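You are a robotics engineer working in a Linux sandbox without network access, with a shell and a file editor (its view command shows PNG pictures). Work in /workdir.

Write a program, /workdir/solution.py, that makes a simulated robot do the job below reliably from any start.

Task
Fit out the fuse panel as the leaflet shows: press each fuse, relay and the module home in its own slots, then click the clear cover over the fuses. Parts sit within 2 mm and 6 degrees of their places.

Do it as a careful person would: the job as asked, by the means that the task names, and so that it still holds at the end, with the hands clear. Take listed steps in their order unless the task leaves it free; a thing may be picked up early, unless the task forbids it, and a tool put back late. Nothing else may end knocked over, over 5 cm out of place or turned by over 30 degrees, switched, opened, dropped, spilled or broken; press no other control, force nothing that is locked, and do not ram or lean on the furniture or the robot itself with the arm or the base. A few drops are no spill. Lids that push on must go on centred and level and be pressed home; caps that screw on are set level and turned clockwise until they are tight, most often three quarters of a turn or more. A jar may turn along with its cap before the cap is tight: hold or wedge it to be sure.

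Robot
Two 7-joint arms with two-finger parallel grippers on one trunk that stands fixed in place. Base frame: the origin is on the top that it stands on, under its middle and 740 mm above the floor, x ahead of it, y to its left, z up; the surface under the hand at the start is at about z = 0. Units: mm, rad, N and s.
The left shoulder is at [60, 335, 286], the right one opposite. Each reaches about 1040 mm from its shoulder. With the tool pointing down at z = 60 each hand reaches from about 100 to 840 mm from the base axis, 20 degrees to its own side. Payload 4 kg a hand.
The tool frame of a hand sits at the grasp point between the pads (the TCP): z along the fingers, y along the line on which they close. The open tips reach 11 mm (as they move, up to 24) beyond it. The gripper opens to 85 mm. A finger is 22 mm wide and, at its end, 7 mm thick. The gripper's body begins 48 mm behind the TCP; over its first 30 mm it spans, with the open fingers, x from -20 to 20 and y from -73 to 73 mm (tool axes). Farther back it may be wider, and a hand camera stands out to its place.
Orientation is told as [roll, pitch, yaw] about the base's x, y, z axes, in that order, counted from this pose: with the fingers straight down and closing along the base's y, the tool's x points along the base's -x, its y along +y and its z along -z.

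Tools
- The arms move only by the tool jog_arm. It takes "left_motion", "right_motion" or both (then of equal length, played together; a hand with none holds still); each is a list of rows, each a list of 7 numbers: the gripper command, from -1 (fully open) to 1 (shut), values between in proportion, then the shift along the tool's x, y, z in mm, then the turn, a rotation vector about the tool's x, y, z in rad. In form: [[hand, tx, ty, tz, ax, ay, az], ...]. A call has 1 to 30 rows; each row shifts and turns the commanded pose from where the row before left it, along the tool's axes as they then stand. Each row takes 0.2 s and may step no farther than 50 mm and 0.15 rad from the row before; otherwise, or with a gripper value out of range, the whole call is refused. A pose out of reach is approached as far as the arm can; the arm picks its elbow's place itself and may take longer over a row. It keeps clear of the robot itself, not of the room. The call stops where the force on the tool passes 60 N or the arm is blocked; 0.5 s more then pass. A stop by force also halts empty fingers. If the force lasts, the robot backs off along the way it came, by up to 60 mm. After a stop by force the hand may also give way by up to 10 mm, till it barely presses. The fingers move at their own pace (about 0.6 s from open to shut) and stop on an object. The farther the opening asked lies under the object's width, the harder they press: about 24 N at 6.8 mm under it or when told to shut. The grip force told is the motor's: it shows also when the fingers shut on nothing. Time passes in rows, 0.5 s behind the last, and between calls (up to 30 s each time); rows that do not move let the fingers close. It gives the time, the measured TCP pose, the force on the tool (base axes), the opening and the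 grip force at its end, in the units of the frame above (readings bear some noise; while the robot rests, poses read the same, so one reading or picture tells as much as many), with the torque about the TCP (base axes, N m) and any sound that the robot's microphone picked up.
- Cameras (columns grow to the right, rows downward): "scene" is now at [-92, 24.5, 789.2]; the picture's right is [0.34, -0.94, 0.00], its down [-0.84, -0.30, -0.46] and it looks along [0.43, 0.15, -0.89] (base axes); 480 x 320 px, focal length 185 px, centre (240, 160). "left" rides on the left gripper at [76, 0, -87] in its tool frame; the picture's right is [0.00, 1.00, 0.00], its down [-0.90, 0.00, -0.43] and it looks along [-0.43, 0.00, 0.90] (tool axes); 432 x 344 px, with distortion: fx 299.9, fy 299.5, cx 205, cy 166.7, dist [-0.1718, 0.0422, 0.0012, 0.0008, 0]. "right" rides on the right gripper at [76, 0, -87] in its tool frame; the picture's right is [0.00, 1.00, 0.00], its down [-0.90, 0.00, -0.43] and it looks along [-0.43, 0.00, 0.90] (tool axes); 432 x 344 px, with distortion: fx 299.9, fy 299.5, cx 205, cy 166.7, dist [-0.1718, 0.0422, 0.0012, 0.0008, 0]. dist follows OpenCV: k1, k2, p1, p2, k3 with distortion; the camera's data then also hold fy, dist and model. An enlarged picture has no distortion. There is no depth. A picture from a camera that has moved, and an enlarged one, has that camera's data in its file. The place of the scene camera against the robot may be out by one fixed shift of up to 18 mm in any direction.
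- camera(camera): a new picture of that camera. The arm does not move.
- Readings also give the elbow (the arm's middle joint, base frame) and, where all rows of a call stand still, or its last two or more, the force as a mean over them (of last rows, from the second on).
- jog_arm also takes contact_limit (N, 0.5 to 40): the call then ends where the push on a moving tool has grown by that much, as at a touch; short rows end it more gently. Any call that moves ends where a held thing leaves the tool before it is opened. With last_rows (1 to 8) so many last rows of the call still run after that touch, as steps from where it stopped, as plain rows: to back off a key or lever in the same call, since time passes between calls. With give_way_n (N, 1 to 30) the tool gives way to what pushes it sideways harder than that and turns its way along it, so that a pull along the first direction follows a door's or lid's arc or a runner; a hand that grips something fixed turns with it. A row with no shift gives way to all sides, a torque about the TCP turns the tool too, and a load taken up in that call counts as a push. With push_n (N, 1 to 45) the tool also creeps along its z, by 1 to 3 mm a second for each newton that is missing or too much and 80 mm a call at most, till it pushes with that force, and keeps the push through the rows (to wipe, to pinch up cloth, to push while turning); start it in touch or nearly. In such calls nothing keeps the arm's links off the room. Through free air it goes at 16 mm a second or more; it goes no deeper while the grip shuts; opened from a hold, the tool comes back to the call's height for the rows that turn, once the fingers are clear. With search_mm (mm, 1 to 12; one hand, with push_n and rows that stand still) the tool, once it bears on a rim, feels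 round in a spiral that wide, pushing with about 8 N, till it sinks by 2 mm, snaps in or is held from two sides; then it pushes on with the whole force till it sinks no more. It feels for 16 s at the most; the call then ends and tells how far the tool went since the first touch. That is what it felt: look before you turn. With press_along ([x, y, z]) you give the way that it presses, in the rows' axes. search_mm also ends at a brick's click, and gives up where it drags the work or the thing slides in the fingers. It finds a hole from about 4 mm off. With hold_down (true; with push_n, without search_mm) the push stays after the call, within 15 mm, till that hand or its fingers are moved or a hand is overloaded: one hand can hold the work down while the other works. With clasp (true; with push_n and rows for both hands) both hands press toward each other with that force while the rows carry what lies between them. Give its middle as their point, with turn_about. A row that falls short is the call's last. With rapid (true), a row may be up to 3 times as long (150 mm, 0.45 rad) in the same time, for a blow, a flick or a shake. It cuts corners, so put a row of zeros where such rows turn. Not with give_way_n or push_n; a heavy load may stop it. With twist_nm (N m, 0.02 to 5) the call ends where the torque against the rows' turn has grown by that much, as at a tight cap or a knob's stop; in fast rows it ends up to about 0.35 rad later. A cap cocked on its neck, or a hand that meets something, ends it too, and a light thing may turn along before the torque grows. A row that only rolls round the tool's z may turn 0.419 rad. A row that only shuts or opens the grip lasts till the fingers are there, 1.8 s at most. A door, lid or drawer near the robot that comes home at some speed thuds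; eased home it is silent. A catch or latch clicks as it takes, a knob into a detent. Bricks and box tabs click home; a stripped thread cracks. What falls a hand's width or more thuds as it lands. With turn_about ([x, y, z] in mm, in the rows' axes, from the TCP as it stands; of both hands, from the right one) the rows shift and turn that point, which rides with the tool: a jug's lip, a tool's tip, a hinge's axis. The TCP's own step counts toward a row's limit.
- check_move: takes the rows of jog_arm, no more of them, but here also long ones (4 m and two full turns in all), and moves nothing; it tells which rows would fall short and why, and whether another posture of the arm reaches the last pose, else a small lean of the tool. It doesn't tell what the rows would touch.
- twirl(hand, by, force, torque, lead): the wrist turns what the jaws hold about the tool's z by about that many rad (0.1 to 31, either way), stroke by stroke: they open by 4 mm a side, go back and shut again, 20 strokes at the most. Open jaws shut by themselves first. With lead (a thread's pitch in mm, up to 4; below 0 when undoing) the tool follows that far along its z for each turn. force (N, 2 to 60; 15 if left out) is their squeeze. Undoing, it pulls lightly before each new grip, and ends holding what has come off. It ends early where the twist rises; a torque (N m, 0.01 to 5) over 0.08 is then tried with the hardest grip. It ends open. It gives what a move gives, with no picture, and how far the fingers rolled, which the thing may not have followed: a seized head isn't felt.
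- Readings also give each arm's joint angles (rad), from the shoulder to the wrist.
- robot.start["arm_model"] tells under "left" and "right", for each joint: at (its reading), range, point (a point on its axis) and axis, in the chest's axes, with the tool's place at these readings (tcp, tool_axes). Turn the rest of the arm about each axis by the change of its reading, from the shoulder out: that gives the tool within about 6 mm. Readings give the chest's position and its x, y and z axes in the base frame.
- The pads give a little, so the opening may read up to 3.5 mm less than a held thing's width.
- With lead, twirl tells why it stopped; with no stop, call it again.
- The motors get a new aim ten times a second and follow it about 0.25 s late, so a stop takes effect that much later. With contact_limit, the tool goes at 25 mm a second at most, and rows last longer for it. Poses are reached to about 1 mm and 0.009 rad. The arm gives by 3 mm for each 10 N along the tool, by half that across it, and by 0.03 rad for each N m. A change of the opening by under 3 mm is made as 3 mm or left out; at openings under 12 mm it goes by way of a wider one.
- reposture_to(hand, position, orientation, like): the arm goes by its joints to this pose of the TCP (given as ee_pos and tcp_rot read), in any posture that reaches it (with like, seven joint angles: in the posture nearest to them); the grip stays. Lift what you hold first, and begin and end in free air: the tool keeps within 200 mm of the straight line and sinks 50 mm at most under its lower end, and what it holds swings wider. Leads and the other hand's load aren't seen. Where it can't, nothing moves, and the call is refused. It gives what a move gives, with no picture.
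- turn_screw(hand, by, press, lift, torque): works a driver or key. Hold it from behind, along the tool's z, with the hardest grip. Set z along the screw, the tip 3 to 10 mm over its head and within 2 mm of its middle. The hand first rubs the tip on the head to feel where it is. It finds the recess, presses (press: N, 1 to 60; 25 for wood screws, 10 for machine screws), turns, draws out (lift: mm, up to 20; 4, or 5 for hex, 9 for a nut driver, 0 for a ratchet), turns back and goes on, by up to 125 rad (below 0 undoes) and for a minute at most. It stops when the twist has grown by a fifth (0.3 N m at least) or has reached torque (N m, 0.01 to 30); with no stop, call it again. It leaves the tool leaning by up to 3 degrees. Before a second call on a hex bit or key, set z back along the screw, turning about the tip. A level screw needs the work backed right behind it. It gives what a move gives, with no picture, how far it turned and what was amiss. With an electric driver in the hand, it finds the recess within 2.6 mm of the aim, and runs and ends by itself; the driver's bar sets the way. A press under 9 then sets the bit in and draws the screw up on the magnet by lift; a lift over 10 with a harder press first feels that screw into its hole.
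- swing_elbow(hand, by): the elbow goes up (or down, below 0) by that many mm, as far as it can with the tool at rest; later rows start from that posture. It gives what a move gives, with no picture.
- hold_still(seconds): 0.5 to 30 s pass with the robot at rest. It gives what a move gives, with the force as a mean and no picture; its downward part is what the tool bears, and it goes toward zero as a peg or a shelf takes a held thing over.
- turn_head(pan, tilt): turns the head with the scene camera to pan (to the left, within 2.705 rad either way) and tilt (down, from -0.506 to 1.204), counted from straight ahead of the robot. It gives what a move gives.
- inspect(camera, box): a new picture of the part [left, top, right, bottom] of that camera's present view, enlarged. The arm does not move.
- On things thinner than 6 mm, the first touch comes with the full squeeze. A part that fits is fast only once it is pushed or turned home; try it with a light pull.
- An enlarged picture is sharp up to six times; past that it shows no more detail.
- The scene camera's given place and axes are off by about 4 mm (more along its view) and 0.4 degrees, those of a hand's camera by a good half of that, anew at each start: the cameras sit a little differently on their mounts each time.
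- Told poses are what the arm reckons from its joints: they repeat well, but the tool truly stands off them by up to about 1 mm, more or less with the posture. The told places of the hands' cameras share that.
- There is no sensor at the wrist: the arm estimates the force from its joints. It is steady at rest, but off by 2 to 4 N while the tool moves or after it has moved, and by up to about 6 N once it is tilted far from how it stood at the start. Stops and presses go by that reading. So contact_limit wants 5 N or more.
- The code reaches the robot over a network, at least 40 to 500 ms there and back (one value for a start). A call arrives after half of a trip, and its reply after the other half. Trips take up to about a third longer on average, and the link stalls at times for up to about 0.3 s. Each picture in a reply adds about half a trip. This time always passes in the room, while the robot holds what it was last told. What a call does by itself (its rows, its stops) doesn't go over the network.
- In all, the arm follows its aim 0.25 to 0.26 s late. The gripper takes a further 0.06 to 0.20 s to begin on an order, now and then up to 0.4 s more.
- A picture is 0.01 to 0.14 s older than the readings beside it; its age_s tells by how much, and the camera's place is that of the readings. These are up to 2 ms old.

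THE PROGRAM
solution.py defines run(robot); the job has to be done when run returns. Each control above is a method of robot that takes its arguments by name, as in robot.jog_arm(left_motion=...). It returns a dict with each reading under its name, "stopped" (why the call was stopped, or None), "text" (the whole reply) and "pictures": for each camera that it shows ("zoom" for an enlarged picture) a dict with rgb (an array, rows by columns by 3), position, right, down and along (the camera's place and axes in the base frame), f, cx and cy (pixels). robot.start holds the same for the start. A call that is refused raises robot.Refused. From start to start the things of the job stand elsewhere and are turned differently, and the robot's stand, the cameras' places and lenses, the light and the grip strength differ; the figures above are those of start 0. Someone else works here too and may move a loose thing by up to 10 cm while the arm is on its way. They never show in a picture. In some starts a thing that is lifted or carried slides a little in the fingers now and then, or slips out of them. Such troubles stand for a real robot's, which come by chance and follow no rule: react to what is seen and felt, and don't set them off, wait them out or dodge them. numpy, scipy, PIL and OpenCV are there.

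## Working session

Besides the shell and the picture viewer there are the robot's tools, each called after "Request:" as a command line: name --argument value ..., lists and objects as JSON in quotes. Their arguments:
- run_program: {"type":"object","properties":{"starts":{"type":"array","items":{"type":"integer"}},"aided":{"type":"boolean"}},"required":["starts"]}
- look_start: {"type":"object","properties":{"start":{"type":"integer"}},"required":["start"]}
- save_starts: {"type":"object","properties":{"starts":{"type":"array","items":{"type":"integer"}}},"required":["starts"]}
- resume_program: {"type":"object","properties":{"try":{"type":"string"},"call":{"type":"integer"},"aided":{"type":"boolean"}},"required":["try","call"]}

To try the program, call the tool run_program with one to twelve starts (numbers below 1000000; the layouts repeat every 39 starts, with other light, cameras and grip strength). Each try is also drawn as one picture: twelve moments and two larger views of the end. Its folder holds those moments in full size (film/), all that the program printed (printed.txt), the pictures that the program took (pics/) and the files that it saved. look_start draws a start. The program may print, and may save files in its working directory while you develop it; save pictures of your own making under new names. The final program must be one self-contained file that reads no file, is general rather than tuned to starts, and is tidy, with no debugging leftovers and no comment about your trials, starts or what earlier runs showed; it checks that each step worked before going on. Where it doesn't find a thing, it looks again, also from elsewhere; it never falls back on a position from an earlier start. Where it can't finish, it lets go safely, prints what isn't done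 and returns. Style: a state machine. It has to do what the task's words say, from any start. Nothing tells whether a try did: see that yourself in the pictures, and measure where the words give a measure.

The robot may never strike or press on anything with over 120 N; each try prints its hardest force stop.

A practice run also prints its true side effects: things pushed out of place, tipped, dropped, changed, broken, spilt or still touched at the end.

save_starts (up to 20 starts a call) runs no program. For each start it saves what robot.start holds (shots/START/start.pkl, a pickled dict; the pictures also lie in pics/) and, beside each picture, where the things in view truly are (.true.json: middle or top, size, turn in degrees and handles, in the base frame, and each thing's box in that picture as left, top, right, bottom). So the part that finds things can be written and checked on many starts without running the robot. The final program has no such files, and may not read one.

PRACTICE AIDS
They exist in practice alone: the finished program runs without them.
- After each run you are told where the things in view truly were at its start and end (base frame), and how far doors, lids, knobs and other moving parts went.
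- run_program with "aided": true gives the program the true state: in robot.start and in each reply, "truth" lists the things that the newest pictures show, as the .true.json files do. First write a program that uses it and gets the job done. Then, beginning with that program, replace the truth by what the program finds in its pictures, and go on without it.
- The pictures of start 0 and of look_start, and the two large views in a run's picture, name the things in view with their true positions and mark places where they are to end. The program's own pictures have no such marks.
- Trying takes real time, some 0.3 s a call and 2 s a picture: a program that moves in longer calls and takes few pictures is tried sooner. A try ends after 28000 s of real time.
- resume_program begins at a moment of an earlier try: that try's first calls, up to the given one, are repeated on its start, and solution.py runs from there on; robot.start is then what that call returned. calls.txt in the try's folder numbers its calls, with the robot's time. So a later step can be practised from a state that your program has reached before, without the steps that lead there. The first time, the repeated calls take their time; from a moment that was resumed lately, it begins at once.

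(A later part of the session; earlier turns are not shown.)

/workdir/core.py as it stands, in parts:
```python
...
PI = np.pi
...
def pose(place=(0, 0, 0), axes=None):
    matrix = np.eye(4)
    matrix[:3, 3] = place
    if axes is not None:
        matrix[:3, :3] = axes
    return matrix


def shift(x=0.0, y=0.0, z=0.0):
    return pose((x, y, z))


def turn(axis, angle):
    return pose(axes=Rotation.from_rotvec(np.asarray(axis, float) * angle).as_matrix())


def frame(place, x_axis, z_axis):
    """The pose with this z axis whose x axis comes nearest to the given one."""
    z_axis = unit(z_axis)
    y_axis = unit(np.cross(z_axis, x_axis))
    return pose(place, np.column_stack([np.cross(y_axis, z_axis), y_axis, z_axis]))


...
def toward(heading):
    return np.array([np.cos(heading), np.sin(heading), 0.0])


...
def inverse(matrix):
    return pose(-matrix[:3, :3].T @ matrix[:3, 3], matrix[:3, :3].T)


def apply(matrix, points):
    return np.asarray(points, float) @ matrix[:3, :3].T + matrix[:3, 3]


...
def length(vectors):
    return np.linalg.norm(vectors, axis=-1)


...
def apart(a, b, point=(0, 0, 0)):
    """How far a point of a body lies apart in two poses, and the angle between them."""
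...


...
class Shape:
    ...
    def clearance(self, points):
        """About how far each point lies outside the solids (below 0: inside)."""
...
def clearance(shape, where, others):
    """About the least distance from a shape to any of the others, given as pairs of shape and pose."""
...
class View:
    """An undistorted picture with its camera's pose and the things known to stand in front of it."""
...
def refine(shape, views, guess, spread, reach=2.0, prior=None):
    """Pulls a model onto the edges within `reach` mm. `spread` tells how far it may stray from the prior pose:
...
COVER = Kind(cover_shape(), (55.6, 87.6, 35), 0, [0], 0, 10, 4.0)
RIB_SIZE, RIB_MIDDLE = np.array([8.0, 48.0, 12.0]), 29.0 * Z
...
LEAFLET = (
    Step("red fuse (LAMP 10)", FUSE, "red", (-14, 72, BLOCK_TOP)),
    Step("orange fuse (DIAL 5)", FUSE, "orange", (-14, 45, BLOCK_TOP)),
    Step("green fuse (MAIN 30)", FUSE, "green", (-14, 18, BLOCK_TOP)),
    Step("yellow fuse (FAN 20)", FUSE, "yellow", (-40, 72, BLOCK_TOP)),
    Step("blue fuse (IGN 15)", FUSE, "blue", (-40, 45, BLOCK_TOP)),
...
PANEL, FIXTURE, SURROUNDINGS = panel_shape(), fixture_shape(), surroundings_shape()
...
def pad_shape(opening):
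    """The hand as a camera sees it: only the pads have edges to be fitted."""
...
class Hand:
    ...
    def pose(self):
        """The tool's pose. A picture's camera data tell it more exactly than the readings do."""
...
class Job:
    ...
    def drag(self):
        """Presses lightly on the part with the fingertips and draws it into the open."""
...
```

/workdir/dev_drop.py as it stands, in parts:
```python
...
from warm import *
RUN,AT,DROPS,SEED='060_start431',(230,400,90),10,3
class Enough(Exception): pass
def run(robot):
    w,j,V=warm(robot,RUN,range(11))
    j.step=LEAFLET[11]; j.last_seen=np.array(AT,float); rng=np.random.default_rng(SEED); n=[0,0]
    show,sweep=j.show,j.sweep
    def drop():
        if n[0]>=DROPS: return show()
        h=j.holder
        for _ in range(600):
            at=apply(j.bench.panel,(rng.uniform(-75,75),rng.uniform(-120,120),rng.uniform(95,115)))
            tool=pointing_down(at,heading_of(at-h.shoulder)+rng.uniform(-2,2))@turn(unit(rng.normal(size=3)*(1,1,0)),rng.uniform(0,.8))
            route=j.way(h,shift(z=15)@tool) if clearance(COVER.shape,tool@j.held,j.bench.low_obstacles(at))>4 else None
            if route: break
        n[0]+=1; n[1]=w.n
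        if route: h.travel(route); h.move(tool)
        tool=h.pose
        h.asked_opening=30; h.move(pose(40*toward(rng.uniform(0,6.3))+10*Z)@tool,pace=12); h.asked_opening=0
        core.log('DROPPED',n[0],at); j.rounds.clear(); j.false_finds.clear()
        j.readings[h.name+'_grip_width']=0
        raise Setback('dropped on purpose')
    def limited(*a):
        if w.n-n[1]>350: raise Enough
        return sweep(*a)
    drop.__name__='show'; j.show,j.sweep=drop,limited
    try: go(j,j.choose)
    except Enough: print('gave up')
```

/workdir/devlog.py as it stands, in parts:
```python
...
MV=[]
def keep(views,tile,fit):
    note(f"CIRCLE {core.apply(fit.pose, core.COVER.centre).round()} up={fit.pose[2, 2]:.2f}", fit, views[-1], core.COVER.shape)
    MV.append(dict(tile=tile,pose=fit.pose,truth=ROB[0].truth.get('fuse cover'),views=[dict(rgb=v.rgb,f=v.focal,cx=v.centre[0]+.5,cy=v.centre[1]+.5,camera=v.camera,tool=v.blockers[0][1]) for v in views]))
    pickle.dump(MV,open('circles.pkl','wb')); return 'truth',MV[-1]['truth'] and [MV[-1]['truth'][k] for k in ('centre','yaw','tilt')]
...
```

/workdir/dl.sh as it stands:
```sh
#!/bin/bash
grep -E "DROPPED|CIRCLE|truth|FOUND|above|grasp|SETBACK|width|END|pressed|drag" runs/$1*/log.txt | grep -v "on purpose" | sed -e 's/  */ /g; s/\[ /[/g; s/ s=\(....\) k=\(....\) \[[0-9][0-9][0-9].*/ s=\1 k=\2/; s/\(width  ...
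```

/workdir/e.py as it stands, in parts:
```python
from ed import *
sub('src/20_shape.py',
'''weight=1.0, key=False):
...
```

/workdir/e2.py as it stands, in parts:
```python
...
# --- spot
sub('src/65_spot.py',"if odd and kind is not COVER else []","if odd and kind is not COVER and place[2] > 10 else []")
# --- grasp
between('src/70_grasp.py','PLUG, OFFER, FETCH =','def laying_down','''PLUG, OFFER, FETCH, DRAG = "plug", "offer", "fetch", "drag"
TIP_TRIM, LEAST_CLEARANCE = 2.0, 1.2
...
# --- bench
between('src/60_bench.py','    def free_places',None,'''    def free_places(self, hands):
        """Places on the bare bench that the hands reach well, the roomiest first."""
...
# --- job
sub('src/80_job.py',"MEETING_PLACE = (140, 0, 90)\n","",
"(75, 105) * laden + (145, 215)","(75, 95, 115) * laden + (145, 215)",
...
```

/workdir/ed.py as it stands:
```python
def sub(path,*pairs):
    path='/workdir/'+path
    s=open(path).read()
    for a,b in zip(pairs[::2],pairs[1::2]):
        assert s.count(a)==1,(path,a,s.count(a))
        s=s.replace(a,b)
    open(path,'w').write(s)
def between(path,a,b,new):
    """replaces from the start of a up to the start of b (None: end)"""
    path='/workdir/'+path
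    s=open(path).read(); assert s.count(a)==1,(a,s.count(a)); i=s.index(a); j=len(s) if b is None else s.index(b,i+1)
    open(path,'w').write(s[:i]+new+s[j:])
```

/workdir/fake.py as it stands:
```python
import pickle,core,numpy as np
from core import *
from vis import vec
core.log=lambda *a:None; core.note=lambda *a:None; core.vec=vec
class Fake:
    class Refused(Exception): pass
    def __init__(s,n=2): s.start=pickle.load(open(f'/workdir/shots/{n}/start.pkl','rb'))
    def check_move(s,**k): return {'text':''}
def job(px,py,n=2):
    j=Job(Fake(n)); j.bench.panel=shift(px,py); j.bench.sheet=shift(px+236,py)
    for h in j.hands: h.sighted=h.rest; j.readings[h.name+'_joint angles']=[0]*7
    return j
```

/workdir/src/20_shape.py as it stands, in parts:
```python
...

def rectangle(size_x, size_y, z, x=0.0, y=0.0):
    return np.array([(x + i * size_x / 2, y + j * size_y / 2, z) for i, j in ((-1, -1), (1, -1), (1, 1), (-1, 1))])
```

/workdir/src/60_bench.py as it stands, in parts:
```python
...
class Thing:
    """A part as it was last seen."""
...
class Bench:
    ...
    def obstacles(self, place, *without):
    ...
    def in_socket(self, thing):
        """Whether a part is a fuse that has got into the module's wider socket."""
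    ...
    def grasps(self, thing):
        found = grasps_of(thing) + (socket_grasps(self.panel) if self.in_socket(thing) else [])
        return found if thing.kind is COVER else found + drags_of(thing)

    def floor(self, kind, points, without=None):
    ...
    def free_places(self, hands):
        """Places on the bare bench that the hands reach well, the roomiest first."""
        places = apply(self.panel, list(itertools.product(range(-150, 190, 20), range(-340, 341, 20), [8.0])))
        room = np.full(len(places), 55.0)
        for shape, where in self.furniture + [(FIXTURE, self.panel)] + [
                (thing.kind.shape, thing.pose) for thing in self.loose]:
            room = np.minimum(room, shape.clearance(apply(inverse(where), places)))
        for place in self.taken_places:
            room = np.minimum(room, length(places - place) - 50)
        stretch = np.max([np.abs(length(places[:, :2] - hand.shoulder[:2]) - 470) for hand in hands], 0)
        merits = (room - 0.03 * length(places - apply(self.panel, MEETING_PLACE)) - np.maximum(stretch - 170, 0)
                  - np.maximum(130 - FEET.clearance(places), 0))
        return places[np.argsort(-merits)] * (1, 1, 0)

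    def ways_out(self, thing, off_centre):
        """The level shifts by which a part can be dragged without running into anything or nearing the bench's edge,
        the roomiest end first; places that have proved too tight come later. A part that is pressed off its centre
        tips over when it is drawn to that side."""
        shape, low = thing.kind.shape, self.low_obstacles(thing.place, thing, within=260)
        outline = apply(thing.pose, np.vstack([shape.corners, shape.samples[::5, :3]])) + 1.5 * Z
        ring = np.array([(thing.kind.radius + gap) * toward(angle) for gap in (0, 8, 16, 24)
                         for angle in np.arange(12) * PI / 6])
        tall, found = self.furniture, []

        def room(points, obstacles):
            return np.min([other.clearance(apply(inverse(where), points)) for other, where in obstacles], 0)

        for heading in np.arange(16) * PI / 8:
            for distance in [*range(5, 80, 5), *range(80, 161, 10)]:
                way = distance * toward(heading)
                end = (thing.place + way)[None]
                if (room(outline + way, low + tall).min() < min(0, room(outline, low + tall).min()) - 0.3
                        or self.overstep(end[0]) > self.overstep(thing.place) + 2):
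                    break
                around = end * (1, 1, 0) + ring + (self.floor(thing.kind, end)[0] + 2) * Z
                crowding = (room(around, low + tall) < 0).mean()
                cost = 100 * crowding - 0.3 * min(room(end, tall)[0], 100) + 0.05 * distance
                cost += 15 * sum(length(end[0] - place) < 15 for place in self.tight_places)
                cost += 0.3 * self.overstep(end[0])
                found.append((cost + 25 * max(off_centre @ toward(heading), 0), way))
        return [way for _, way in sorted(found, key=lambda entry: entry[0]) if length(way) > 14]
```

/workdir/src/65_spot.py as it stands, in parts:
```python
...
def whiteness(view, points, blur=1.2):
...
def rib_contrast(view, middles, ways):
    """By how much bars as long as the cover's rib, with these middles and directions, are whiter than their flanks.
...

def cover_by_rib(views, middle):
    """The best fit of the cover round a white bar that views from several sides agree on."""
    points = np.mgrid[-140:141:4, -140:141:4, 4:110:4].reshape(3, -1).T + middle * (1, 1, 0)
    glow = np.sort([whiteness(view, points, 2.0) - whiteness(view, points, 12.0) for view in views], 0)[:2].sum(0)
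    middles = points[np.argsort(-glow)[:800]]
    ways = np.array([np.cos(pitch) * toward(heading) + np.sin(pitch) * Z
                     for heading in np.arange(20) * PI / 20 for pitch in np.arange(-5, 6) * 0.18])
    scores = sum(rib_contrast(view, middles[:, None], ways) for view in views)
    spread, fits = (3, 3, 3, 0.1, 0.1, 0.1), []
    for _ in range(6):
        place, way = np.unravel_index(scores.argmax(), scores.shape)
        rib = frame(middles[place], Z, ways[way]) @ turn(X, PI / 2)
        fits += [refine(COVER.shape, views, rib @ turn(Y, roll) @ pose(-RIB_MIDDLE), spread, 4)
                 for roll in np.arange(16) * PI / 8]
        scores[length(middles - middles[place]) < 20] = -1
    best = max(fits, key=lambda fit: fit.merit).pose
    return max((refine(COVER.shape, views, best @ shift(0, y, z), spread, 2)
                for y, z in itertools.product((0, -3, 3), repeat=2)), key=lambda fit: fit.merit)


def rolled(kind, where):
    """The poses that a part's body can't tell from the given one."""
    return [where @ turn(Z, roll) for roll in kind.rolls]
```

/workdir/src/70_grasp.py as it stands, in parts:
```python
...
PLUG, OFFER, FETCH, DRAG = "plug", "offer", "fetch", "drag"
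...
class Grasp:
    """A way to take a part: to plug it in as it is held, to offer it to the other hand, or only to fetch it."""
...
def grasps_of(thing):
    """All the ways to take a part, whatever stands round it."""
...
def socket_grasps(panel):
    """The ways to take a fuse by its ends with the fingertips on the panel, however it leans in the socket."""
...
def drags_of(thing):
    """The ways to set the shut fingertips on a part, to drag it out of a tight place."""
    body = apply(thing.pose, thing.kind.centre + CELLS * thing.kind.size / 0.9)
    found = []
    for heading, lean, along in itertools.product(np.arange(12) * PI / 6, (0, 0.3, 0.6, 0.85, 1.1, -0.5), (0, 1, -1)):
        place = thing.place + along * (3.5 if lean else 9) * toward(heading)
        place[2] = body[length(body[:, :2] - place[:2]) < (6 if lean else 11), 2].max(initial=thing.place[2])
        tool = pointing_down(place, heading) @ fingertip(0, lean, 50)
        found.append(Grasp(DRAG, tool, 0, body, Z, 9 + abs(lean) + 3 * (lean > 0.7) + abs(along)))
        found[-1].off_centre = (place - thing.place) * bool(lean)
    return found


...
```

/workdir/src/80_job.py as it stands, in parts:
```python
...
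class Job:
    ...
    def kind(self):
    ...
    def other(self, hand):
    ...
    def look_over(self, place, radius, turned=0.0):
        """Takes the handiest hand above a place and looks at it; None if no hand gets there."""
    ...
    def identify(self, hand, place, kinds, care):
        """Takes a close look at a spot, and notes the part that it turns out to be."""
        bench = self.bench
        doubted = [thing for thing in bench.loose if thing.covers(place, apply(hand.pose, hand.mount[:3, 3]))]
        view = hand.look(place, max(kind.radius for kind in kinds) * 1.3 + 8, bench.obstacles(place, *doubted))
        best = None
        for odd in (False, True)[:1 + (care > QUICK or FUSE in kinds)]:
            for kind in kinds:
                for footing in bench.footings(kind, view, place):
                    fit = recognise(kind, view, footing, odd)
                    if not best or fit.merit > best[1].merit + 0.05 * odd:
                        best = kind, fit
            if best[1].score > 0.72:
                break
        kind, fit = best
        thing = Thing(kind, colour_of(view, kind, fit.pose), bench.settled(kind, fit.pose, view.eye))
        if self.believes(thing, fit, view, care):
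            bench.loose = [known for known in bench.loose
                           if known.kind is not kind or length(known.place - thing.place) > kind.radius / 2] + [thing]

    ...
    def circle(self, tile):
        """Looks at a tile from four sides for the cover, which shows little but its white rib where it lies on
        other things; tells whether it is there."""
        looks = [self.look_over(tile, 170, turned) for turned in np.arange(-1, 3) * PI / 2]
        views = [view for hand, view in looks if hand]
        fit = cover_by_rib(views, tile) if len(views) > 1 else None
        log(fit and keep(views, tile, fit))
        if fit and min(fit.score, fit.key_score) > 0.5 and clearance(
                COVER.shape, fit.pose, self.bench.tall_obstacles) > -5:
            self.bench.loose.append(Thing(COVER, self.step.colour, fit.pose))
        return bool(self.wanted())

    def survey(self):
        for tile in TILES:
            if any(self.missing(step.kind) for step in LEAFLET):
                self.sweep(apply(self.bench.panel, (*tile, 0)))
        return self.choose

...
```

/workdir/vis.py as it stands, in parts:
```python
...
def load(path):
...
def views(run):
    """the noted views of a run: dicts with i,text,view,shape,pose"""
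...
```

```bash
cd /workdir && ./dl.sh 070 | grep -v -E "width|above.*s=0.[789]"
```

```text
[19] CIRCLE [211. 423. 36.] up=0.92 #1 s=0.69 k=0.73
[19] ('truth', [[210.0, 423.0, 36.0], 5.0, 23])
[20] grasp left plug 1.2 8.0 20.0 0.24
[33] DROPPED 1 [326.75 448.98 109.55]
[57] CIRCLE [315. 477. 37.] up=0.99 #7 s=0.68 k=0.65
[57] ('truth', [[315.0, 477.0, 36.0], -33.0, 8])
[58] grasp left plug 1.2 8.0 20.0 0.24
[71] DROPPED 2 [281.35 438.43 106.62]
[94] CIRCLE [252. 446. 38.] up=0.88 #12 s=0.68 k=0.76
[94] ('truth', [[252.0, 447.0, 37.0], -90.0, 28])
[95] grasp left plug 1.2 8.0 20.0 0.24
[108] DROPPED 3 [220.96 346.18 112.97]
[128] CIRCLE [237. 280. 44.] up=-0.24 #14 s=0.42 k=0.43
[128] ('truth', [[79.0, 435.0, 18.0], -167.0, 180])
[134] FOUND cover  p=0.14 [79. 433. 18.] #17 s=0.78 k=0.74 [75.18 435.68 30.54 140.48 -109.4 -0.08]
[135] grasp left fetch 24.5 55.6 67.6 0.38
[138] above #18 s=0.62 k=0.49 [-1. 1.26 0.44 0.6 -1.32 0.66]
[155] FOUND cover  p=0.19 [391. 373. 18.] #19 s=0.76 k=0.70
[156] grasp left plug 1.2 8.0 20.0 0.24
[170] DROPPED 4 [272.46 375.69 109.78]
[190] CIRCLE [245. 383. 42.] up=1.00 #21 s=0.61 k=0.76
[190] ('truth', [[245.0, 383.0, 41.0], 90.0, 0])
[193] grasp right plug 0.75 8.0 20.0 0.29
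[207] DROPPED 5 [348.56 219.86 109.25]
[229] CIRCLE [386. 265. 18.] up=-1.00 #25 s=0.66 k=0.57
[229] ('truth', [[386.0, 265.0, 18.0], 170.0, 180])
[230] grasp right fetch 26.5 55.6 67.6 0.48
[233] above #26 s=0.68 k=0.41 [-1.05 -0. 0.3 -1.22 3.69 -0.83]
[237] SETBACK fuse cover pick the fingers met something
[266] CIRCLE [522. 407. -2.] up=0.67 #32 s=0.69 k=0.71
[266] ('truth', [[386.0, 265.0, 18.0], 170.0, 180])
[273] FOUND cover  p=0.18 [385. 265. 18.] #36 s=0.72 k=0.78
[275] grasp left fetch 27.9 55.6 67.6 0.48
[318] CIRCLE [518. 390. -8.] up=0.91 #44 s=0.81 k=0.84
[318] ('truth', [[383.0, 280.0, 18.0], 50.0, 155])
[323] FOUND cover  p=0.15 [383. 279. 18.] #46 s=0.63 k=0.60
[326] grasp right fetch 26.5 55.6 62.6 0.36
[330] above #47 s=0.68 k=0.66 [-0.48 -2.63 0.47 0.04 -0.33 -0.02]
[370] CIRCLE [474. 5. 18.] up=-1.00 #53 s=0.69 k=0.60
[370] ('truth', [[475.0, 5.0, 18.0], 169.0, 180])
[371] grasp right fetch 24.5 55.6 67.6 0.45
[374] above #54 s=0.61 k=0.39 [-0.4 -2.13 -0.94 1.46 0.99 0.03]
[391] FOUND cover  p=0.20 [378. 23. 18.] #55 s=0.75 k=0.65
[392] grasp right plug 0.75 8.0 20.0 0.29
[405] DROPPED 6 [259.63 426.65 105.45]
[432] CIRCLE [260. 438. 41.] up=0.88 #59 s=0.73 k=0.79
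[432] ('truth', [[259.0, 439.0, 40.0], -123.0, 29])
[433] grasp left fetch 5.16 8.0 20.0 0.4
[453] FOUND cover  p=0.18 [404. 337. 18.] #61 s=0.88 k=0.87
[454] grasp left plug 1.2 8.0 20.0 0.24
[467] DROPPED 7 [205.26 449.07 105.65]
[490] CIRCLE [214. 425. 39.] up=0.88 #66 s=0.70 k=0.73
[490] ('truth', [[214.0, 425.0, 38.0], 118.0, 29])
[491] grasp left fetch 6.06 8.0 20.0 0.34
[511] FOUND cover  p=0.18 [404. 336. 18.] #68 s=0.88 k=0.89
[512] grasp left plug 1.2 8.0 20.0 0.24
[525] DROPPED 8 [270.56 422.04 111.79]
[548] CIRCLE [247. 459. 29.] up=0.91 #73 s=0.65 k=0.71
[548] ('truth', [[247.0, 460.0, 28.0], 3.0, 25])
[549] grasp left plug 1.2 8.0 20.0 0.24
[562] DROPPED 9 [217.67 317.19 108.42]
[584] CIRCLE [152. 387. 21.] up=-0.91 #77 s=0.70 k=0.68
[584] ('truth', [[151.0, 388.0, 18.0], 66.0, 155])
[587] grasp right fetch 32.9 55.6 60.1 0.33
[617] FOUND cover  p=0.08 [428. 66. 3.] #81 s=0.58 k=0.53
[618] grasp right plug 0.75 8.0 20.0 0.29
[628] grasp left fetch 24.5 55.6 67.6 0.29
[631] above #83 s=0.63 k=0.66 [0.6 -1.23 0.49 -1.69 -0.72 0.04]
[649] FOUND cover  p=0.20 [429. 61. 18.] #85 s=0.84 k=0.78
[652] grasp right plug 0.75 8.0 20.0 0.29
[668] DROPPED 10 [205.6 277.81 102.51]
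[690] CIRCLE [132. 298. 16.] up=-0.95 #89 s=0.57 k=0.86
[690] ('truth', [[131.0, 297.0, 18.0], 65.0, 171])
[690] SETBACK fuse cover make_room there is no way to take the part
[720] CIRCLE [254. 365. 40.] up=-0.99 #95 s=0.36 k=0.61
[720] ('truth', [[131.0, 297.0, 18.0], 65.0, 171])
[727] FOUND cover  p=0.11 [131. 296. 18.] #99 s=0.62 k=0.57
[727] SETBACK fuse cover make_room there is no way to take the part
[752] CIRCLE [257. 366. 16.] up=0.99 #105 s=0.34 k=0.63
[752] ('truth', [[131.0, 297.0, 18.0], 65.0, 171])
[757] FOUND cover  p=0.11 [131. 295. 18.] #107 s=0.63 k=0.59
[757] SETBACK fuse cover make_room there is no way to take the part
[782] CIRCLE [260. 395. 15.] up=0.92 #113 s=0.41 k=0.50
[782] ('truth', [[132.0, 297.0, 18.0], 65.0, 172])
[802] CIRCLE [242. 293. -16.] up=0.92 #119 s=0.83 k=0.89
[802] ('truth', [[132.0, 297.0, 18.0], 65.0, 172])
[807] FOUND cover  p=0.11 [132. 297. 18.] #121 s=0.67 k=0.67
[807] SETBACK fuse cover make_room there is no way to take the part
[832] CIRCLE [258. 394. 10.] up=0.97 #127 s=0.43 k=0.57
[832] ('truth', [[132.0, 297.0, 18.0], 65.0, 172])
[837] FOUND cover  p=0.11 [131. 296. 18.] #129 s=0.62 k=0.46
[837] SETBACK fuse cover make_room there is no way to take the part
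[847] FOUND cover  p=0.12 [130. 299. 4.] #131 s=0.60 k=0.47
[853] grasp right fetch 8.36 48.0 60.0 0.26
[857] above #132 s=0.49 k=0.47 [1.26 1.96 0.21 4.12 -5.39 0.74]
[890] grasp right fetch 6.86 48.0 60.0 0.89
[897] SETBACK fuse cover pick the fingers met something
[925] CIRCLE [254. 380. 40.] up=-0.99 #139 s=0.42 k=0.54
[925] ('truth', [[136.0, 294.0, 18.0], 67.0, 155])
[945] CIRCLE [221. 272. 51.] up=-0.72 #145 s=0.43 k=0.47
[945] ('truth', [[136.0, 294.0, 18.0], 67.0, 155])
```

```bash
cd /workdir && python - <<'E'
from ed import sub
sub('src/65_spot.py','''def cover_by_rib(views, middle):
    """The best fit of the cover round a white bar that views from several sides agree on."""
''','''def cover_by_rib(views, middle, obstacles):
    """The best fit of the cover, clear of the obstacles, round a white bar that views from several sides agree on."""
''','''    best = max(fits, key=lambda fit: fit.merit).pose
    return max((refine(COVER.shape, views, best @ shift(0, y, z), spread, 2)
                for y, z in itertools.product((0, -3, 3), repeat=2)), key=lambda fit: fit.merit)
''','''    fits = [fit for fit in fits if clearance(COVER.shape, fit.pose, obstacles) > -5]
    fits = [refine(COVER.shape, views, fit.pose @ shift(0, y, z), spread, 2)
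            for fit in sorted(fits, key=lambda fit: -fit.merit)[:2] for y, z in itertools.product((0, -3, 3), repeat=2)]
    return max(fits, key=lambda fit: fit.merit, default=None)
''')
sub('src/80_job.py','cover_by_rib(views, tile) if','cover_by_rib(views, tile, self.bench.tall_obstacles) if',
'''        if fit and min(fit.score, fit.key_score) > 0.5 and clearance(
                COVER.shape, fit.pose, self.bench.tall_obstacles) > -5:
''','''        if fit and min(fit.score, fit.key_score) > 0.5:
''')
sub('src/60_bench.py','''        found = grasps_of(thing) + (socket_grasps(self.panel) if self.in_socket(thing) else [])
        return found if thing.kind is COVER else found + drags_of(thing)
''','''        return grasps_of(thing) + drags_of(thing) + (socket_grasps(self.panel) if self.in_socket(thing) else [])
''')
sub('src/70_grasp.py','''        found.append(Grasp(DRAG, tool, 0, body, Z, 9 + abs(lean) + 3 * (lean > 0.7) + abs(along)))
''','''        cost = (50 if thing.kind is COVER else 9) + abs(lean) + 3 * (lean > 0.7) + abs(along)
        found.append(Grasp(DRAG, tool, 0, body, Z, cost))
''')
E
./build.sh; head -3 runs/070_start431/calls.txt; tail -1 runs/070_start431/calls.txt; sed -n 1,400p runs/070_start431/log.txt | grep -n -A3 "DROPPED 10"; grep -A4 "DROPPED 10" runs/070_start431/log.txt | cut -c1-100
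python - <<'E'
import pickle
from rib import *
import fake
j=fake.job(274,338)
for run in ('068_start452','070_start431'):
  for c in pickle.load(open(f'runs/{run}/circles.pkl','rb'))[:22]:
    p=[o['pose'] for o in views('060'+run[3:]) if o['text']=='panel'][0]; j.bench.panel=p; j.bench.sheet=p@shift(236)
    ob=j.bench.tall_obstacles
    V=[View(o,o['camera'],[(pad_shape(85),o['tool'])]+ob) for o in c['views']]
    f=cover_by_rib(V,c['tile'],ob); tr=c['truth']
    print(len(V),tr['centre'],tr['tilt'],'off tile %.0f'%length((tr['centre']-c['tile'])[:2]),'->',f and 's=%.2f k=%.2f err %.0f tilt %.0f'%(f.score,f.key_score,length(apply(f.pose,COVER.centre)-tr['centre']),np.degrees(np.arccos(f.pose[2,2]))))
E
```

```text
1 4.8 s jog_arm
2 6.2 s jog_arm
3 6.4 s inspect
1852 2839.7 s inspect
298:[668] DROPPED 10 [205.6  277.81 102.51]
299-[668] SETBACK fuse cover show dropped on purpose
300-[668] -- recover
301-[670] -- choose
[668] DROPPED 10 [205.6  277.81 102.51]
[668] SETBACK fuse cover show dropped on purpose
[668] -- recover
[670] -- choose
[670] ===== fuse cover
4 [288.0, 120.0, 69.0] 14 off tile 3 -> s=0.70 k=0.74 err 1 tilt 14
4 [300.0, 154.0, 66.0] 8 off tile 45 -> s=0.72 k=0.76 err 1 tilt 8
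4 [202.0, 163.0, 41.0] 31 off tile 13 -> s=0.72 k=0.63 err 2 tilt 31
4 [200.0, 200.0, 37.0] 27 off tile 14 -> s=0.72 k=0.74 err 2 tilt 27
4 [278.0, -12.0, 32.0] 0 off tile 43 -> s=0.75 k=0.63 err 1 tilt 0
4 [333.0, 220.0, 38.0] 27 off tile 59 -> s=0.73 k=0.65 err 1 tilt 27
4 [197.0, 277.0, 19.0] 171 off tile 74 -> s=0.71 k=0.60 err 2 tilt 170
4 [431.0, 175.0, 18.0] 180 off tile 46 -> s=0.42 k=0.53 err 124 tilt 114
4 [210.0, 423.0, 36.0] 23 off tile 30 -> s=0.69 k=0.73 err 1 tilt 23
4 [315.0, 477.0, 36.0] 8 off tile 17 -> s=0.68 k=0.65 err 1 tilt 8
4 [252.0, 447.0, 37.0] 28 off tile 66 -> s=0.68 k=0.76 err 1 tilt 29
4 [79.0, 435.0, 18.0] 180 off tile 143 -> s=0.42 k=0.43 err 223 tilt 104
4 [245.0, 383.0, 41.0] 0 off tile 38 -> s=0.61 k=0.76 err 1 tilt 0
4 [386.0, 265.0, 18.0] 180 off tile 84 -> s=0.55 k=0.83 err 2 tilt 173
4 [386.0, 265.0, 18.0] 180 off tile 1 -> s=0.18 k=0.30 err 120 tilt 137
4 [383.0, 280.0, 18.0] 155 off tile 61 -> s=0.68 k=0.68 err 1 tilt 156
4 [475.0, 5.0, 18.0] 180 off tile 71 -> s=0.69 k=0.60 err 1 tilt 179
4 [259.0, 439.0, 40.0] 29 off tile 32 -> s=0.73 k=0.79 err 1 tilt 28
4 [214.0, 425.0, 38.0] 29 off tile 49 -> s=0.70 k=0.73 err 1 tilt 29
4 [247.0, 460.0, 28.0] 25 off tile 27 -> s=0.27 k=0.59 err 23 tilt 154
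4 [151.0, 388.0, 18.0] 155 off tile 58 -> s=0.70 k=0.68 err 3 tilt 155
4 [131.0, 297.0, 18.0] 171 off tile 111 -> s=0.57 k=0.86 err 3 tilt 162
4 [131.0, 297.0, 18.0] 171 off tile 1 -> s=0.43 k=0.58 err 157 tilt 161
4 [131.0, 297.0, 18.0] 171 off tile 1 -> s=0.43 k=0.54 err 150 tilt 173
4 [132.0, 297.0, 18.0] 172 off tile 2 -> s=0.37 k=0.57 err 142 tilt 175
4 [132.0, 297.0, 18.0] 172 off tile 73 -> s=0.44 k=0.47 err 102 tilt 136
4 [132.0, 297.0, 18.0] 172 off tile 1 -> s=0.43 k=0.46 err 161 tilt 136
4 [136.0, 294.0, 18.0] 155 off tile 7 -> s=0.42 k=0.54 err 147 tilt 174
4 [136.0, 294.0, 18.0] 155 off tile 73 -> s=0.43 k=0.47 err 94 tilt 136
```

```bash
cd /workdir && cat > rib8.py <<'E'
import pickle
from rib import *
import fake,core
j=fake.job(274,338)
c=[c for c in pickle.load(open('runs/070_start431/circles.pkl','rb')) if c['truth']['centre']==[247.,460.,28.]][0]
p=[o['pose'] for o in views('060_start431') if o['text']=='panel'][0]; j.bench.panel=p; j.bench.sheet=p@shift(236); ob=j.bench.tall_obstacles
V=[View(o,o['camera'],[(pad_shape(85),o['tool'])]+ob) for o in c['views']]
log=[]; R=core.refine
def rr(*a):
    f=R(*a); log.append((a[2],f)); return f
core.refine=rr
core.cover_by_rib(V,c['tile'],ob)
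T=c['pose']; print(apply(T,RIB_MIDDLE),T[:3,1])
for k in range(6):
    g,f=max(log[16*k:16*k+16],key=lambda e:e[1].merit)
    print(k,apply(g,RIB_MIDDLE),g[:3,1],'best %.2f %.2f'%(f.score,f.key_score),apply(f.pose,COVER.centre),'%.1f'%clearance(COVER.shape,f.pose,ob))
for g,f in log[:16]: print('%.2f %.2f'%(f.score,f.key_score),np.round(apart(f.pose,T,COVER.centre),2),'%.1f'%clearance(COVER.shape,f.pose,ob))
E
python rib8.py
```

```text
[246.52 464.22  39.31] [1.   0.06 0.01]
0 [282.1 368.4  20. ] [-0.16  0.99  0.  ] best 0.27 0.24 [294.73 371.5   17.23] -11.8
1 [250.1 388.4  32. ] [ 0.15  0.97 -0.18] best 0.35 0.35 [256.4  387.89  23.73] -17.2
2 [282.1 404.4  20. ] [ 0.3   0.94 -0.18] best 0.26 0.23 [292.58 399.24  23.84] -11.4
3 [242.1 464.4  40. ] [ 0.94 -0.   -0.35] best 0.41 0.56 [243.11 458.82  27.56] -7.2
4 [222.1 304.4  32. ] [ 0.    0.94 -0.35] best 0.21 0.38 [216.66 299.78  19.97] -20.8
5 [250.1 412.4  32. ] [ 0.15  0.92 -0.35] best 0.28 0.31 [240.34 411.33  25.57] -21.9
0.27 0.24 [100.77   1.93] -11.8
0.22 0.19 [101.59   1.79] -22.4
0.27 0.22 [97.24  1.69] -21.4
0.28 0.19 [96.85  1.64] -17.6
0.24 0.20 [98.14  1.73] -17.0
0.22 0.21 [101.03   1.78] -24.2
0.21 0.20 [95.06  2.02] -18.2
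0.21 0.20 [97.84  2.28] -20.2
0.21 0.21 [96.22  2.42] -11.3
0.21 0.17 [96.92  2.6 ] -5.9
0.23 0.26 [91.72  2.99] 0.1
0.19 0.17 [93.64  3.09] 15.4
0.20 0.17 [94.75  2.84] 12.5
0.24 0.23 [96.63  2.64] 12.3
0.26 0.22 [96.41  2.36] 2.5
0.24 0.19 [97.14  2.09] -2.3
```

```bash
cd /workdir && python - <<'E'
from ed import between,sub
s=open('src/65_spot.py').read()
a=s.index('def cover_by_rib'); b=s.index('def rolled')
s=s[:a]+'''def white_bars(views, middle, obstacles):
    """Poses, y along the bar, of the likeliest white bars that views from several sides show in free space."""
    points = np.mgrid[-140:141:4, -140:141:4, 6:110:4].reshape(3, -1).T + middle * (1, 1, 0)
    glow = np.sort([whiteness(view, points, 2.0) - whiteness(view, points, 12.0) for view in views], 0)[:2].sum(0)
    points = points[np.argsort(-glow)[:4000]]
    points = points[room_at(points, obstacles) > 5][:800]
    ways = np.array([np.cos(pitch) * toward(heading) + np.sin(pitch) * Z
                     for heading in np.arange(20) * PI / 20 for pitch in np.arange(-5, 6) * 0.18])
    scores, found = sum(rib_contrast(view, points[:, None], ways) for view in views), []
    while len(found) < 5 and scores.max(initial=0) > 0:
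        place, way = np.unravel_index(scores.argmax(), scores.shape)
        found.append(frame(points[place], Z, ways[way]) @ turn(X, PI / 2))
        scores[length(points - points[place]) < 20] = 0
    return found


def cover_round(rib, views):
    """The best fit of the cover with its rib about in a pose, however it is rolled about it."""
    def best_of(guesses, reach):
        return max((refine(COVER.shape, views, guess, (3, 3, 3, 0.1, 0.1, 0.1), reach) for guess in guesses),
                   key=lambda fit: fit.merit)

    rough = best_of([rib @ turn(Y, roll) @ pose(-RIB_MIDDLE) for roll in np.arange(20) * PI / 10], 4).pose
    return best_of([rough @ shift(0, y, z) for y, z in itertools.product((0, -3, 3), repeat=2)], 2.5)


'''+s[b:]
open('src/65_spot.py','w').write(s)
sub('src/20_shape.py','''def rectangle(''','''def room_at(points, others):
    """About how far each point lies from the nearest of some shapes, given as pairs of shape and pose."""
    return np.min([other.clearance(apply(inverse(there), points)) for other, there in others], 0)


def rectangle(''')
sub('src/60_bench.py','''        def room(points, obstacles):
            return np.min([other.clearance(apply(inverse(where), points)) for other, where in obstacles], 0)

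''','','''        tall, found = self.furniture, []

''','''        tall, found = self.furniture, []
''','if (room(outline + way, low + tall).min() < min(0, room(outline, low + tall).min()) - 0.3','if (room_at(outline + way, low + tall).min() < min(0, room_at(outline, low + tall).min()) - 0.3',
'(room(around, low + tall) < 0)','(room_at(around, low + tall) < 0)','min(room(end, tall)[0], 100)','min(room_at(end, tall)[0], 100)',
'''        room = np.full(len(places), 55.0)
        for shape, where in self.furniture + [(FIXTURE, self.panel)] + [
                (thing.kind.shape, thing.pose) for thing in self.loose]:
            room = np.minimum(room, shape.clearance(apply(inverse(where), places)))
''','''        loose = [(thing.kind.shape, thing.pose) for thing in self.loose]
        room = np.minimum(room_at(places, self.furniture + [(FIXTURE, self.panel)] + loose), 55)
''')
s=open('src/80_job.py').read()
a=s.index('        looks = [self.look_over(tile, 170'); b=s.index('    def survey')
s=s[:a]+'''        bench = self.bench
        looks = [self.look_over(tile, 170, turned) for turned in np.arange(-1, 3) * PI / 2]
        views = [view for hand, view in looks if hand]
        bars = white_bars(views, tile, bench.obstacles(tile)) if len(views) > 1 else []
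        for fit in sorted((cover_round(bar, views) for bar in bars), key=lambda fit: -fit.merit):
            log(keep(views, tile, fit))
            if min(fit.score, fit.key_score) > 0.52 and clearance(COVER.shape, fit.pose, bench.tall_obstacles) > -5:
                bench.loose.append(Thing(COVER, self.step.colour, fit.pose))
                return True
        return False

'''+s[b:]
open('src/80_job.py','w').write(s)
sub('devlog.py','def keep(views,tile,fit):\n','def keep(views,tile,fit):\n    if MV and MV[-1]["views"][0]["rgb"] is views[0].rgb: return "next %.2f %.2f"%(fit.score,fit.key_score)\n')
E
./build.sh; cat > rib9.py <<'E'
import pickle,sys
from rib import *
import fake
j=fake.job(274,338); j.bench.fitted=list(LEAFLET[:11])
for run in sys.argv[1:]:
  p=[o['pose'] for o in views('060'+run[3:]) if o['text']=='panel'][0]; j.bench.panel=p; j.bench.sheet=p@shift(236); ob=j.bench.tall_obstacles
  for c in pickle.load(open(f'runs/{run}/circles.pkl','rb'))[:16]:
    V=[View(o,o['camera'],[(pad_shape(85),o['tool'])]+ob) for o in c['views']]; t=time.time()
    F=[cover_round(b,V) for b in white_bars(V,c['tile'],j.bench.obstacles(c['tile']))]; tr=c['truth']
    print(tr['centre'],tr['tilt'],'|',' | '.join('%d: %.2f %.2f e%.0f'%(i,f.score,f.key_score,length(apply(f.pose,COVER.centre)-tr['centre'])) for i,f in enumerate(F) if clearance(COVER.shape,f.pose,ob)>-5 and f.score>.4),'%.0fs'%(time.time()-t))
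E
python rib9.py 068_start452 070_start431
```

```text
[288.0, 120.0, 69.0] 14 | 1: 0.70 0.74 e1 10s
[300.0, 154.0, 66.0] 8 | 0: 0.72 0.76 e1 9s
[202.0, 163.0, 41.0] 31 | 1: 0.72 0.63 e2 9s
[200.0, 200.0, 37.0] 27 | 0: 0.72 0.74 e1 8s
[278.0, -12.0, 32.0] 0 | 0: 0.75 0.63 e1 8s
[333.0, 220.0, 38.0] 27 | 2: 0.73 0.65 e1 8s
[197.0, 277.0, 19.0] 171 | 0: 0.71 0.60 e2 9s
[431.0, 175.0, 18.0] 180 |  9s
[210.0, 423.0, 36.0] 23 | 0: 0.68 0.73 e1 9s
[315.0, 477.0, 36.0] 8 | 0: 0.68 0.65 e1 9s
[252.0, 447.0, 37.0] 28 | 0: 0.69 0.76 e1 9s
[79.0, 435.0, 18.0] 180 | 3: 0.44 0.41 e218 9s
[245.0, 383.0, 41.0] 0 | 0: 0.61 0.76 e1 9s
[386.0, 265.0, 18.0] 180 | 0: 0.66 0.57 e1 9s
[386.0, 265.0, 18.0] 180 |  9s
[383.0, 280.0, 18.0] 155 | 4: 0.68 0.68 e1 9s
[475.0, 5.0, 18.0] 180 | 0: 0.69 0.60 e1 8s
[259.0, 439.0, 40.0] 29 | 0: 0.73 0.79 e1 9s
[214.0, 425.0, 38.0] 29 | 0: 0.70 0.73 e1 9s
[247.0, 460.0, 28.0] 25 | 0: 0.65 0.71 e1 9s
[151.0, 388.0, 18.0] 155 |  9s
[131.0, 297.0, 18.0] 171 | 0: 0.58 0.86 e3 9s
[131.0, 297.0, 18.0] 171 |  8s
[131.0, 297.0, 18.0] 171 |  9s
```

```bash
cd /workdir && cp dev_drop.py solution.py && sed -i "s/^RUN,AT,DROPS,SEED=.*/RUN,AT,DROPS,SEED='060_start431',(205,277,90),0,3/" solution.py; sed -n 1503,1507p runs/070_start431/calls.txt
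```

```text
1503 2358.3 s jog_arm
1504 2359.7 s jog_arm
1505 2361.4 s jog_arm
1506 2361.7 s check_move
1507 2365.4 s jog_arm
```

Request:
resume_program --try "070_start431" --call 1505 --aided true

```text
start 431: the program ran to its end; ended at 2949 s after 357 calls; force stops 0; side effects: none; picture: runs/071_start431/film.png
truly, at the start (base frame, mm): green fuse middle [369.0, 376.0, 2.0], turned -158.0 degrees; yellow fuse middle [357.0, 438.0, 2.0], turned 82.0 degrees; blue fuse middle [455.0, 449.0, 2.0], turned 116.0 degrees; black relay middle [279.0, 25.0, 14.0], turned 12.0 degrees; blue relay middle [395.0, 300.0, 14.0], turned -153.0 degrees; black relay middle [208.0, 0.0, 14.0], turned -164.0 degrees; flasher relay middle [142.0, 123.0, 15.0], turned 160.0 degrees; ignition module middle [451.0, 167.0, 12.0], turned 99.0 degrees; input shaft middle [442.0, -125.0, 59.0], turned -90.0 degrees; fuse holder middle [268.0, 533.0, 7.0], turned -90.0 degrees; red banded input gear middle [312.0, -52.0, 10.0], turned -90.0 degrees; output shaft middle [442.0, -179.0, 59.0], turned -90.0 degrees; yellow banded input gear middle [357.0, -117.0, 10.0], turned -90.0 degrees; ignition holder middle [377.0, 148.0, 7.0], turned -90.0 degrees; relay holder middle [264.0, 138.0, 7.0], turned -90.0 degrees; shaft block middle [442.0, -152.0, 12.0], turned -90.0 degrees
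truly, at the end (base frame, mm): red fuse middle [260.0, 410.0, 32.0], turned 90.0 degrees; orange fuse middle [260.0, 383.0, 32.0], turned 90.0 degrees; green fuse middle [260.0, 356.0, 32.0], turned 90.0 degrees; yellow fuse middle [234.0, 410.0, 32.0], turned 90.0 degrees; blue fuse middle [234.0, 383.0, 32.0], turned 90.0 degrees; purple fuse middle [234.0, 356.0, 32.0], turned -90.0 degrees; black relay middle [307.0, 410.0, 30.0], turned -90.0 degrees; blue relay middle [307.0, 364.0, 30.0], turned -90.0 degrees; black relay middle [307.0, 318.0, 30.0], turned -90.0 degrees; flasher relay middle [307.0, 268.0, 34.0], turned -90.0 degrees; ignition module middle [249.0, 282.0, 39.0], turned -90.0 degrees; fuse cover middle [245.0, 383.0, 40.0], turned 90.0 degrees; fuse holder middle [268.0, 534.0, 7.0], turned -91.0 degrees; yellow banded output gear middle [272.0, -612.0, 10.0], turned -90.0 degrees; blue banded output gear middle [267.0, -507.0, 10.0], turned -90.0 degrees; white banded output gear middle [372.0, -517.0, 10.0], turned -90.0 degrees
The fuse panel is fitted out.
```

```bash
cd /workdir && ./dl.sh 071 | grep -v -E "above.*s=0.[789]" | head -60
```

```text
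[20] CIRCLE [231. 270. 34.] up=0.37 #0 s=0.40 k=0.33
[20] ('truth', [[454.0, 283.0, 18.0], 154.0, 155])
[37] CIRCLE [350. 168. 6.] up=0.71 #3 s=0.35 k=0.40
[37] ('truth', [[454.0, 283.0, 18.0], 154.0, 155])
[138] CIRCLE [256. 250. 53.] up=0.16 #31 s=0.34 k=0.37
[138] ('truth', [[454.0, 283.0, 18.0], 154.0, 155])
[159] CIRCLE [350. 148. 7.] up=0.71 #38 s=0.39 k=0.33
[159] ('truth', [[454.0, 283.0, 18.0], 154.0, 155])
[179] CIRCLE [237. 229. 65.] up=-0.95 #44 s=0.47 k=0.53
[179] ('truth', [[454.0, 283.0, 18.0], 154.0, 155])
[207] CIRCLE [291. 377. 44.] up=0.98 #58 s=0.33 k=0.29
[207] ('truth', [[454.0, 283.0, 18.0], 154.0, 155])
[227] CIRCLE [224. 404. 79.] up=0.93 #64 s=0.42 k=0.57
[227] ('truth', [[454.0, 283.0, 18.0], 154.0, 155])
[250] CIRCLE [454. 283. 19.] up=-0.91 #73 s=0.68 k=0.65
[250] ('truth', [[454.0, 283.0, 18.0], 154.0, 155])
[253] grasp right fetch 26.5 55.6 67.6 0.39
[257] above #74 s=0.68 k=0.61 [0.23 -0.73 1.48 -0.5 -0.74 0.11]
[262] width 55.5
[294] CIRCLE [475. 24. 18.] up=-1.00 #78 s=0.67 k=0.55
[294] ('truth', [[475.0, 24.0, 18.0], -10.0, 180])
[295] grasp right fetch 24.5 55.6 67.6 0.45
[298] above #79 s=0.66 k=0.36 [-0.01 -1.94 -0.42 -0.51 -0.34 -0.48]
[303] width 55.9
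[315] FOUND cover  p=0.24 [143. 137. 18.] #80 s=0.77 k=0.58
[316] grasp right plug 0.75 8.0 20.0 0.29
[324] width 8.1
[354] pressed 1.75 ['snap']
[357] END [] 2949.1 [('fuse cover', 59.0)]
```

```bash
cd /workdir && cp dev_drop.py solution.py && python - <<'E'
from ed import sub
sub('solution.py',"'060_start431',(230,400,90),10,3","'060_start452',(287,123,90),5,5","rng.uniform(-75,75),rng.uniform(-120,120)","rng.uniform(-75,-45),rng.uniform(-100,110)",
"    drop.__name__='show'","""    G=j.bench.grasps; forced=set(); drag=j.drag
    def grasps(t):
        if t.pose[2,2]<0.5 and n[0] not in forced: return drags_of(t)
        return G(t)
    def dragged():
        forced.add(n[0]); core.log('drag from',w.truth['fuse cover']['centre'],w.truth['fuse cover']['tilt']); s=drag(); s(); core.log('drag to',w.truth['fuse cover']['centre'],w.truth['fuse cover']['tilt']); return j.choose
    j.bench.grasps=grasps; j.drag=dragged
    drop.__name__='show'""")
E
```

```text
(no output)
```

Request:
resume_program --try "060_start452" --call 785 --aided true

```text
start 452: the program ran to its end; ended at 1886 s after 488 calls; force stops 0; side effects: none; picture: runs/072_start452/film.png
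truly, at the start (base frame, mm): orange fuse middle [375.0, 405.0, 2.0], turned -147.0 degrees; yellow fuse middle [376.0, 21.0, 2.0], turned 144.0 degrees; black relay middle [341.0, -158.0, 14.0], turned -171.0 degrees; blue relay middle [86.0, 25.0, 14.0], turned -82.0 degrees; black relay middle [405.0, 89.0, 14.0], turned 92.0 degrees; flasher relay middle [396.0, 174.0, 15.0], turned 10.0 degrees; ignition module middle [465.0, 209.0, 12.0], turned -110.0 degrees; fuse cover middle [402.0, 309.0, 18.0], turned -82.0 degrees; ignition holder middle [377.0, -52.0, 7.0], turned -90.0 degrees; relay holder middle [264.0, -62.0, 7.0], turned -90.0 degrees; fuse panel leaflet middle [626.0, 130.0, 133.0], turned -91.0 degrees; fuse holder middle [268.0, 333.0, 7.0], turned -90.0 degrees; red banded input gear middle [312.0, -252.0, 10.0], turned -90.0 degrees; input shaft middle [442.0, -325.0, 59.0], turned -90.0 degrees; yellow banded input gear middle [357.0, -317.0, 10.0], turned -90.0 degrees; blue banded input gear middle [267.0, -322.0, 10.0], turned -90.0 degrees
truly, at the end (base frame, mm): orange fuse middle [260.0, 183.0, 32.0], turned 90.0 degrees; green fuse middle [260.0, 156.0, 32.0], turned 90.0 degrees; blue fuse middle [234.0, 183.0, 32.0], turned 90.0 degrees; black relay middle [307.0, 118.0, 30.0], turned -90.0 degrees; blue relay middle [307.0, 164.0, 30.0], turned -90.0 degrees; black relay middle [307.0, 210.0, 30.0], turned -90.0 degrees; flasher relay middle [307.0, 68.0, 34.0], turned -91.0 degrees; ignition module middle [249.0, 82.0, 39.0], turned -90.0 degrees; fuse cover middle [245.0, 183.0, 40.0], turned -90.0 degrees; output shaft middle [442.0, -379.0, 59.0], turned -90.0 degrees; blue banded output gear middle [267.0, -707.0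, 10.0], turned -90.0 degrees; large knurled nut middle [432.0, -467.0, 8.0], turned 180.0 degrees; white banded output gear middle [372.0, -717.0, 10.0], turned -90.0 degrees; ball bearing middle [347.0, -397.0, 5.0], turned -90.0 degrees; ball bearing middle [272.0, -397.0, 5.0], turned -90.0 degrees; input shaft middle [442.0, -325.0, 59.0], turned -90.0 degrees
The fuse panel is fitted out.
```

```bash
cd /workdir && ./dl.sh 072 | grep -v -E "width|above.*s=0.[789]" | head -70
```

```text
[19] CIRCLE [288. 120. 70.] up=0.97 #1 s=0.71 k=0.74
[19] ('truth', [[288.0, 120.0, 69.0], -58.0, 14])
[23] grasp right plug 0 8.0 20.0 0.29
[37] DROPPED 1 [222.55 208.22 105.46]
[62] CIRCLE [204. 214. 37.] up=0.84 #8 s=0.71 k=0.68
[62] ('truth', [[203.0, 214.0, 36.0], -149.0, 33])
[63] grasp right fetch 7.76 48.0 60.0 0.89
[83] FOUND cover  p=0.24 [402. 137. 18.] #10 s=0.78 k=0.60
[86] grasp left plug 0 8.0 20.0 0.32
[99] DROPPED 2 [205.56 194.3 108.64]
[121] CIRCLE [198. 205. 38.] up=0.89 #14 s=0.74 k=0.74
[121] ('truth', [[199.0, 205.0, 36.0], 168.0, 27])
[126] grasp right plug 0 8.0 20.0 0.31
[140] DROPPED 3 [210.28 154.77 104.74]
[164] CIRCLE [194. 171. 37.] up=0.89 #20 s=0.75 k=0.72
[164] ('truth', [[193.0, 170.0, 36.0], 0.0, 27])
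[165] grasp right plug 0 8.0 20.0 0.28
[180] DROPPED 4 [201.62 220.13 100.74]
[204] CIRCLE [131. 257. 20.] up=-0.91 #26 s=0.69 k=0.62
[204] ('truth', [[131.0, 257.0, 18.0], 49.0, 155])
[212] grasp right drag 50.5 0 0.0 0.0
[216] above #27 s=0.65 k=0.38 [0.96 0.2 1.13 -0.13 0.97 0.04]
[219] -- dragged
[219] drag from [131.0, 257.0, 18.0] 155
[219] drag [-0. -55. 0.]
[226] FOUND cover  p=0.18 [137. 229. 24.] #28 s=0.61 k=0.30
[226] drag to [136.0, 230.0, 18.0] 155
[227] grasp right plug 0 8.0 20.0 0.3
[230] above #29 s=0.66 k=0.66 [-1.24 -0.65 -19.65 -0.55 -2.23 0.14]
[235] grasp right plug 0 8.0 20.0 0.28
[245] grasp left fetch 31.0 55.6 67.6 0.23
[248] above #31 s=0.59 k=0.67 [-0.02 -0.4 -1.06 -0.32 -0.86 -0.27]
[252] grasp right fetch 32.4 55.6 60.1 0.36
[256] above #32 s=0.66 k=0.60 [-0.49 -4.1 1.15 2.34 -0.04 -0.61]
[295] CIRCLE [321. 128. 24.] up=0.48 #38 s=0.44 k=0.45
[295] ('truth', [[398.0, 134.0, 44.0], -125.0, 90])
[301] FOUND cover  p=0.08 [398. 132. 44.] #41 s=0.77 k=0.71
[304] grasp left fetch 10.36 55.6 67.6 0.26
[307] above #42 s=0.68 k=0.64 [0.1 -1.25 1.29 -0.31 0.4 -0.01]
[316] SETBACK fuse cover put_down the left hand did not get where it was sent (stopped in row 8 (left hand): the held thing left t
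[339] CIRCLE [547. 202. 8.] up=0.13 #46 s=0.57 k=0.68
[339] ('truth', [[477.0, 158.0, 18.0], -145.0, 155])
[344] FOUND cover  p=0.18 [476. 159. 18.] #48 s=0.70 k=0.49
[345] grasp left fetch 24.5 55.6 60.1 0.38
[348] above #49 s=0.53 k=0.57 [0.39 -1.16 0.18 0.21 -0.38 0.21]
[365] FOUND cover  p=0.26 [401. 165. 18.] #50 s=0.73 k=0.58
[366] grasp left plug 0 8.0 20.0 0.28
[379] DROPPED 5 [199.52 149.91 104.69]
[401] CIRCLE [193. 169. 37.] up=0.90 #54 s=0.77 k=0.74
[401] ('truth', [[194.0, 169.0, 36.0], 180.0, 27])
[404] grasp right plug 0 8.0 20.0 0.28
[426] SETBACK fuse cover plug the right hand did not get where it was sent (stopped in row 18 (right hand): the held thing left th
[447] CIRCLE [272. 186. 57.] up=0.94 #60 s=0.76 k=0.78
[447] ('truth', [[272.0, 186.0, 55.0], -91.0, 21])
[448] grasp right plug 0 8.0 20.0 0.31
[486] pressed 1.46 ['snap']
[488] END [] 1886.2 [('fuse cover', 60.0)]
```

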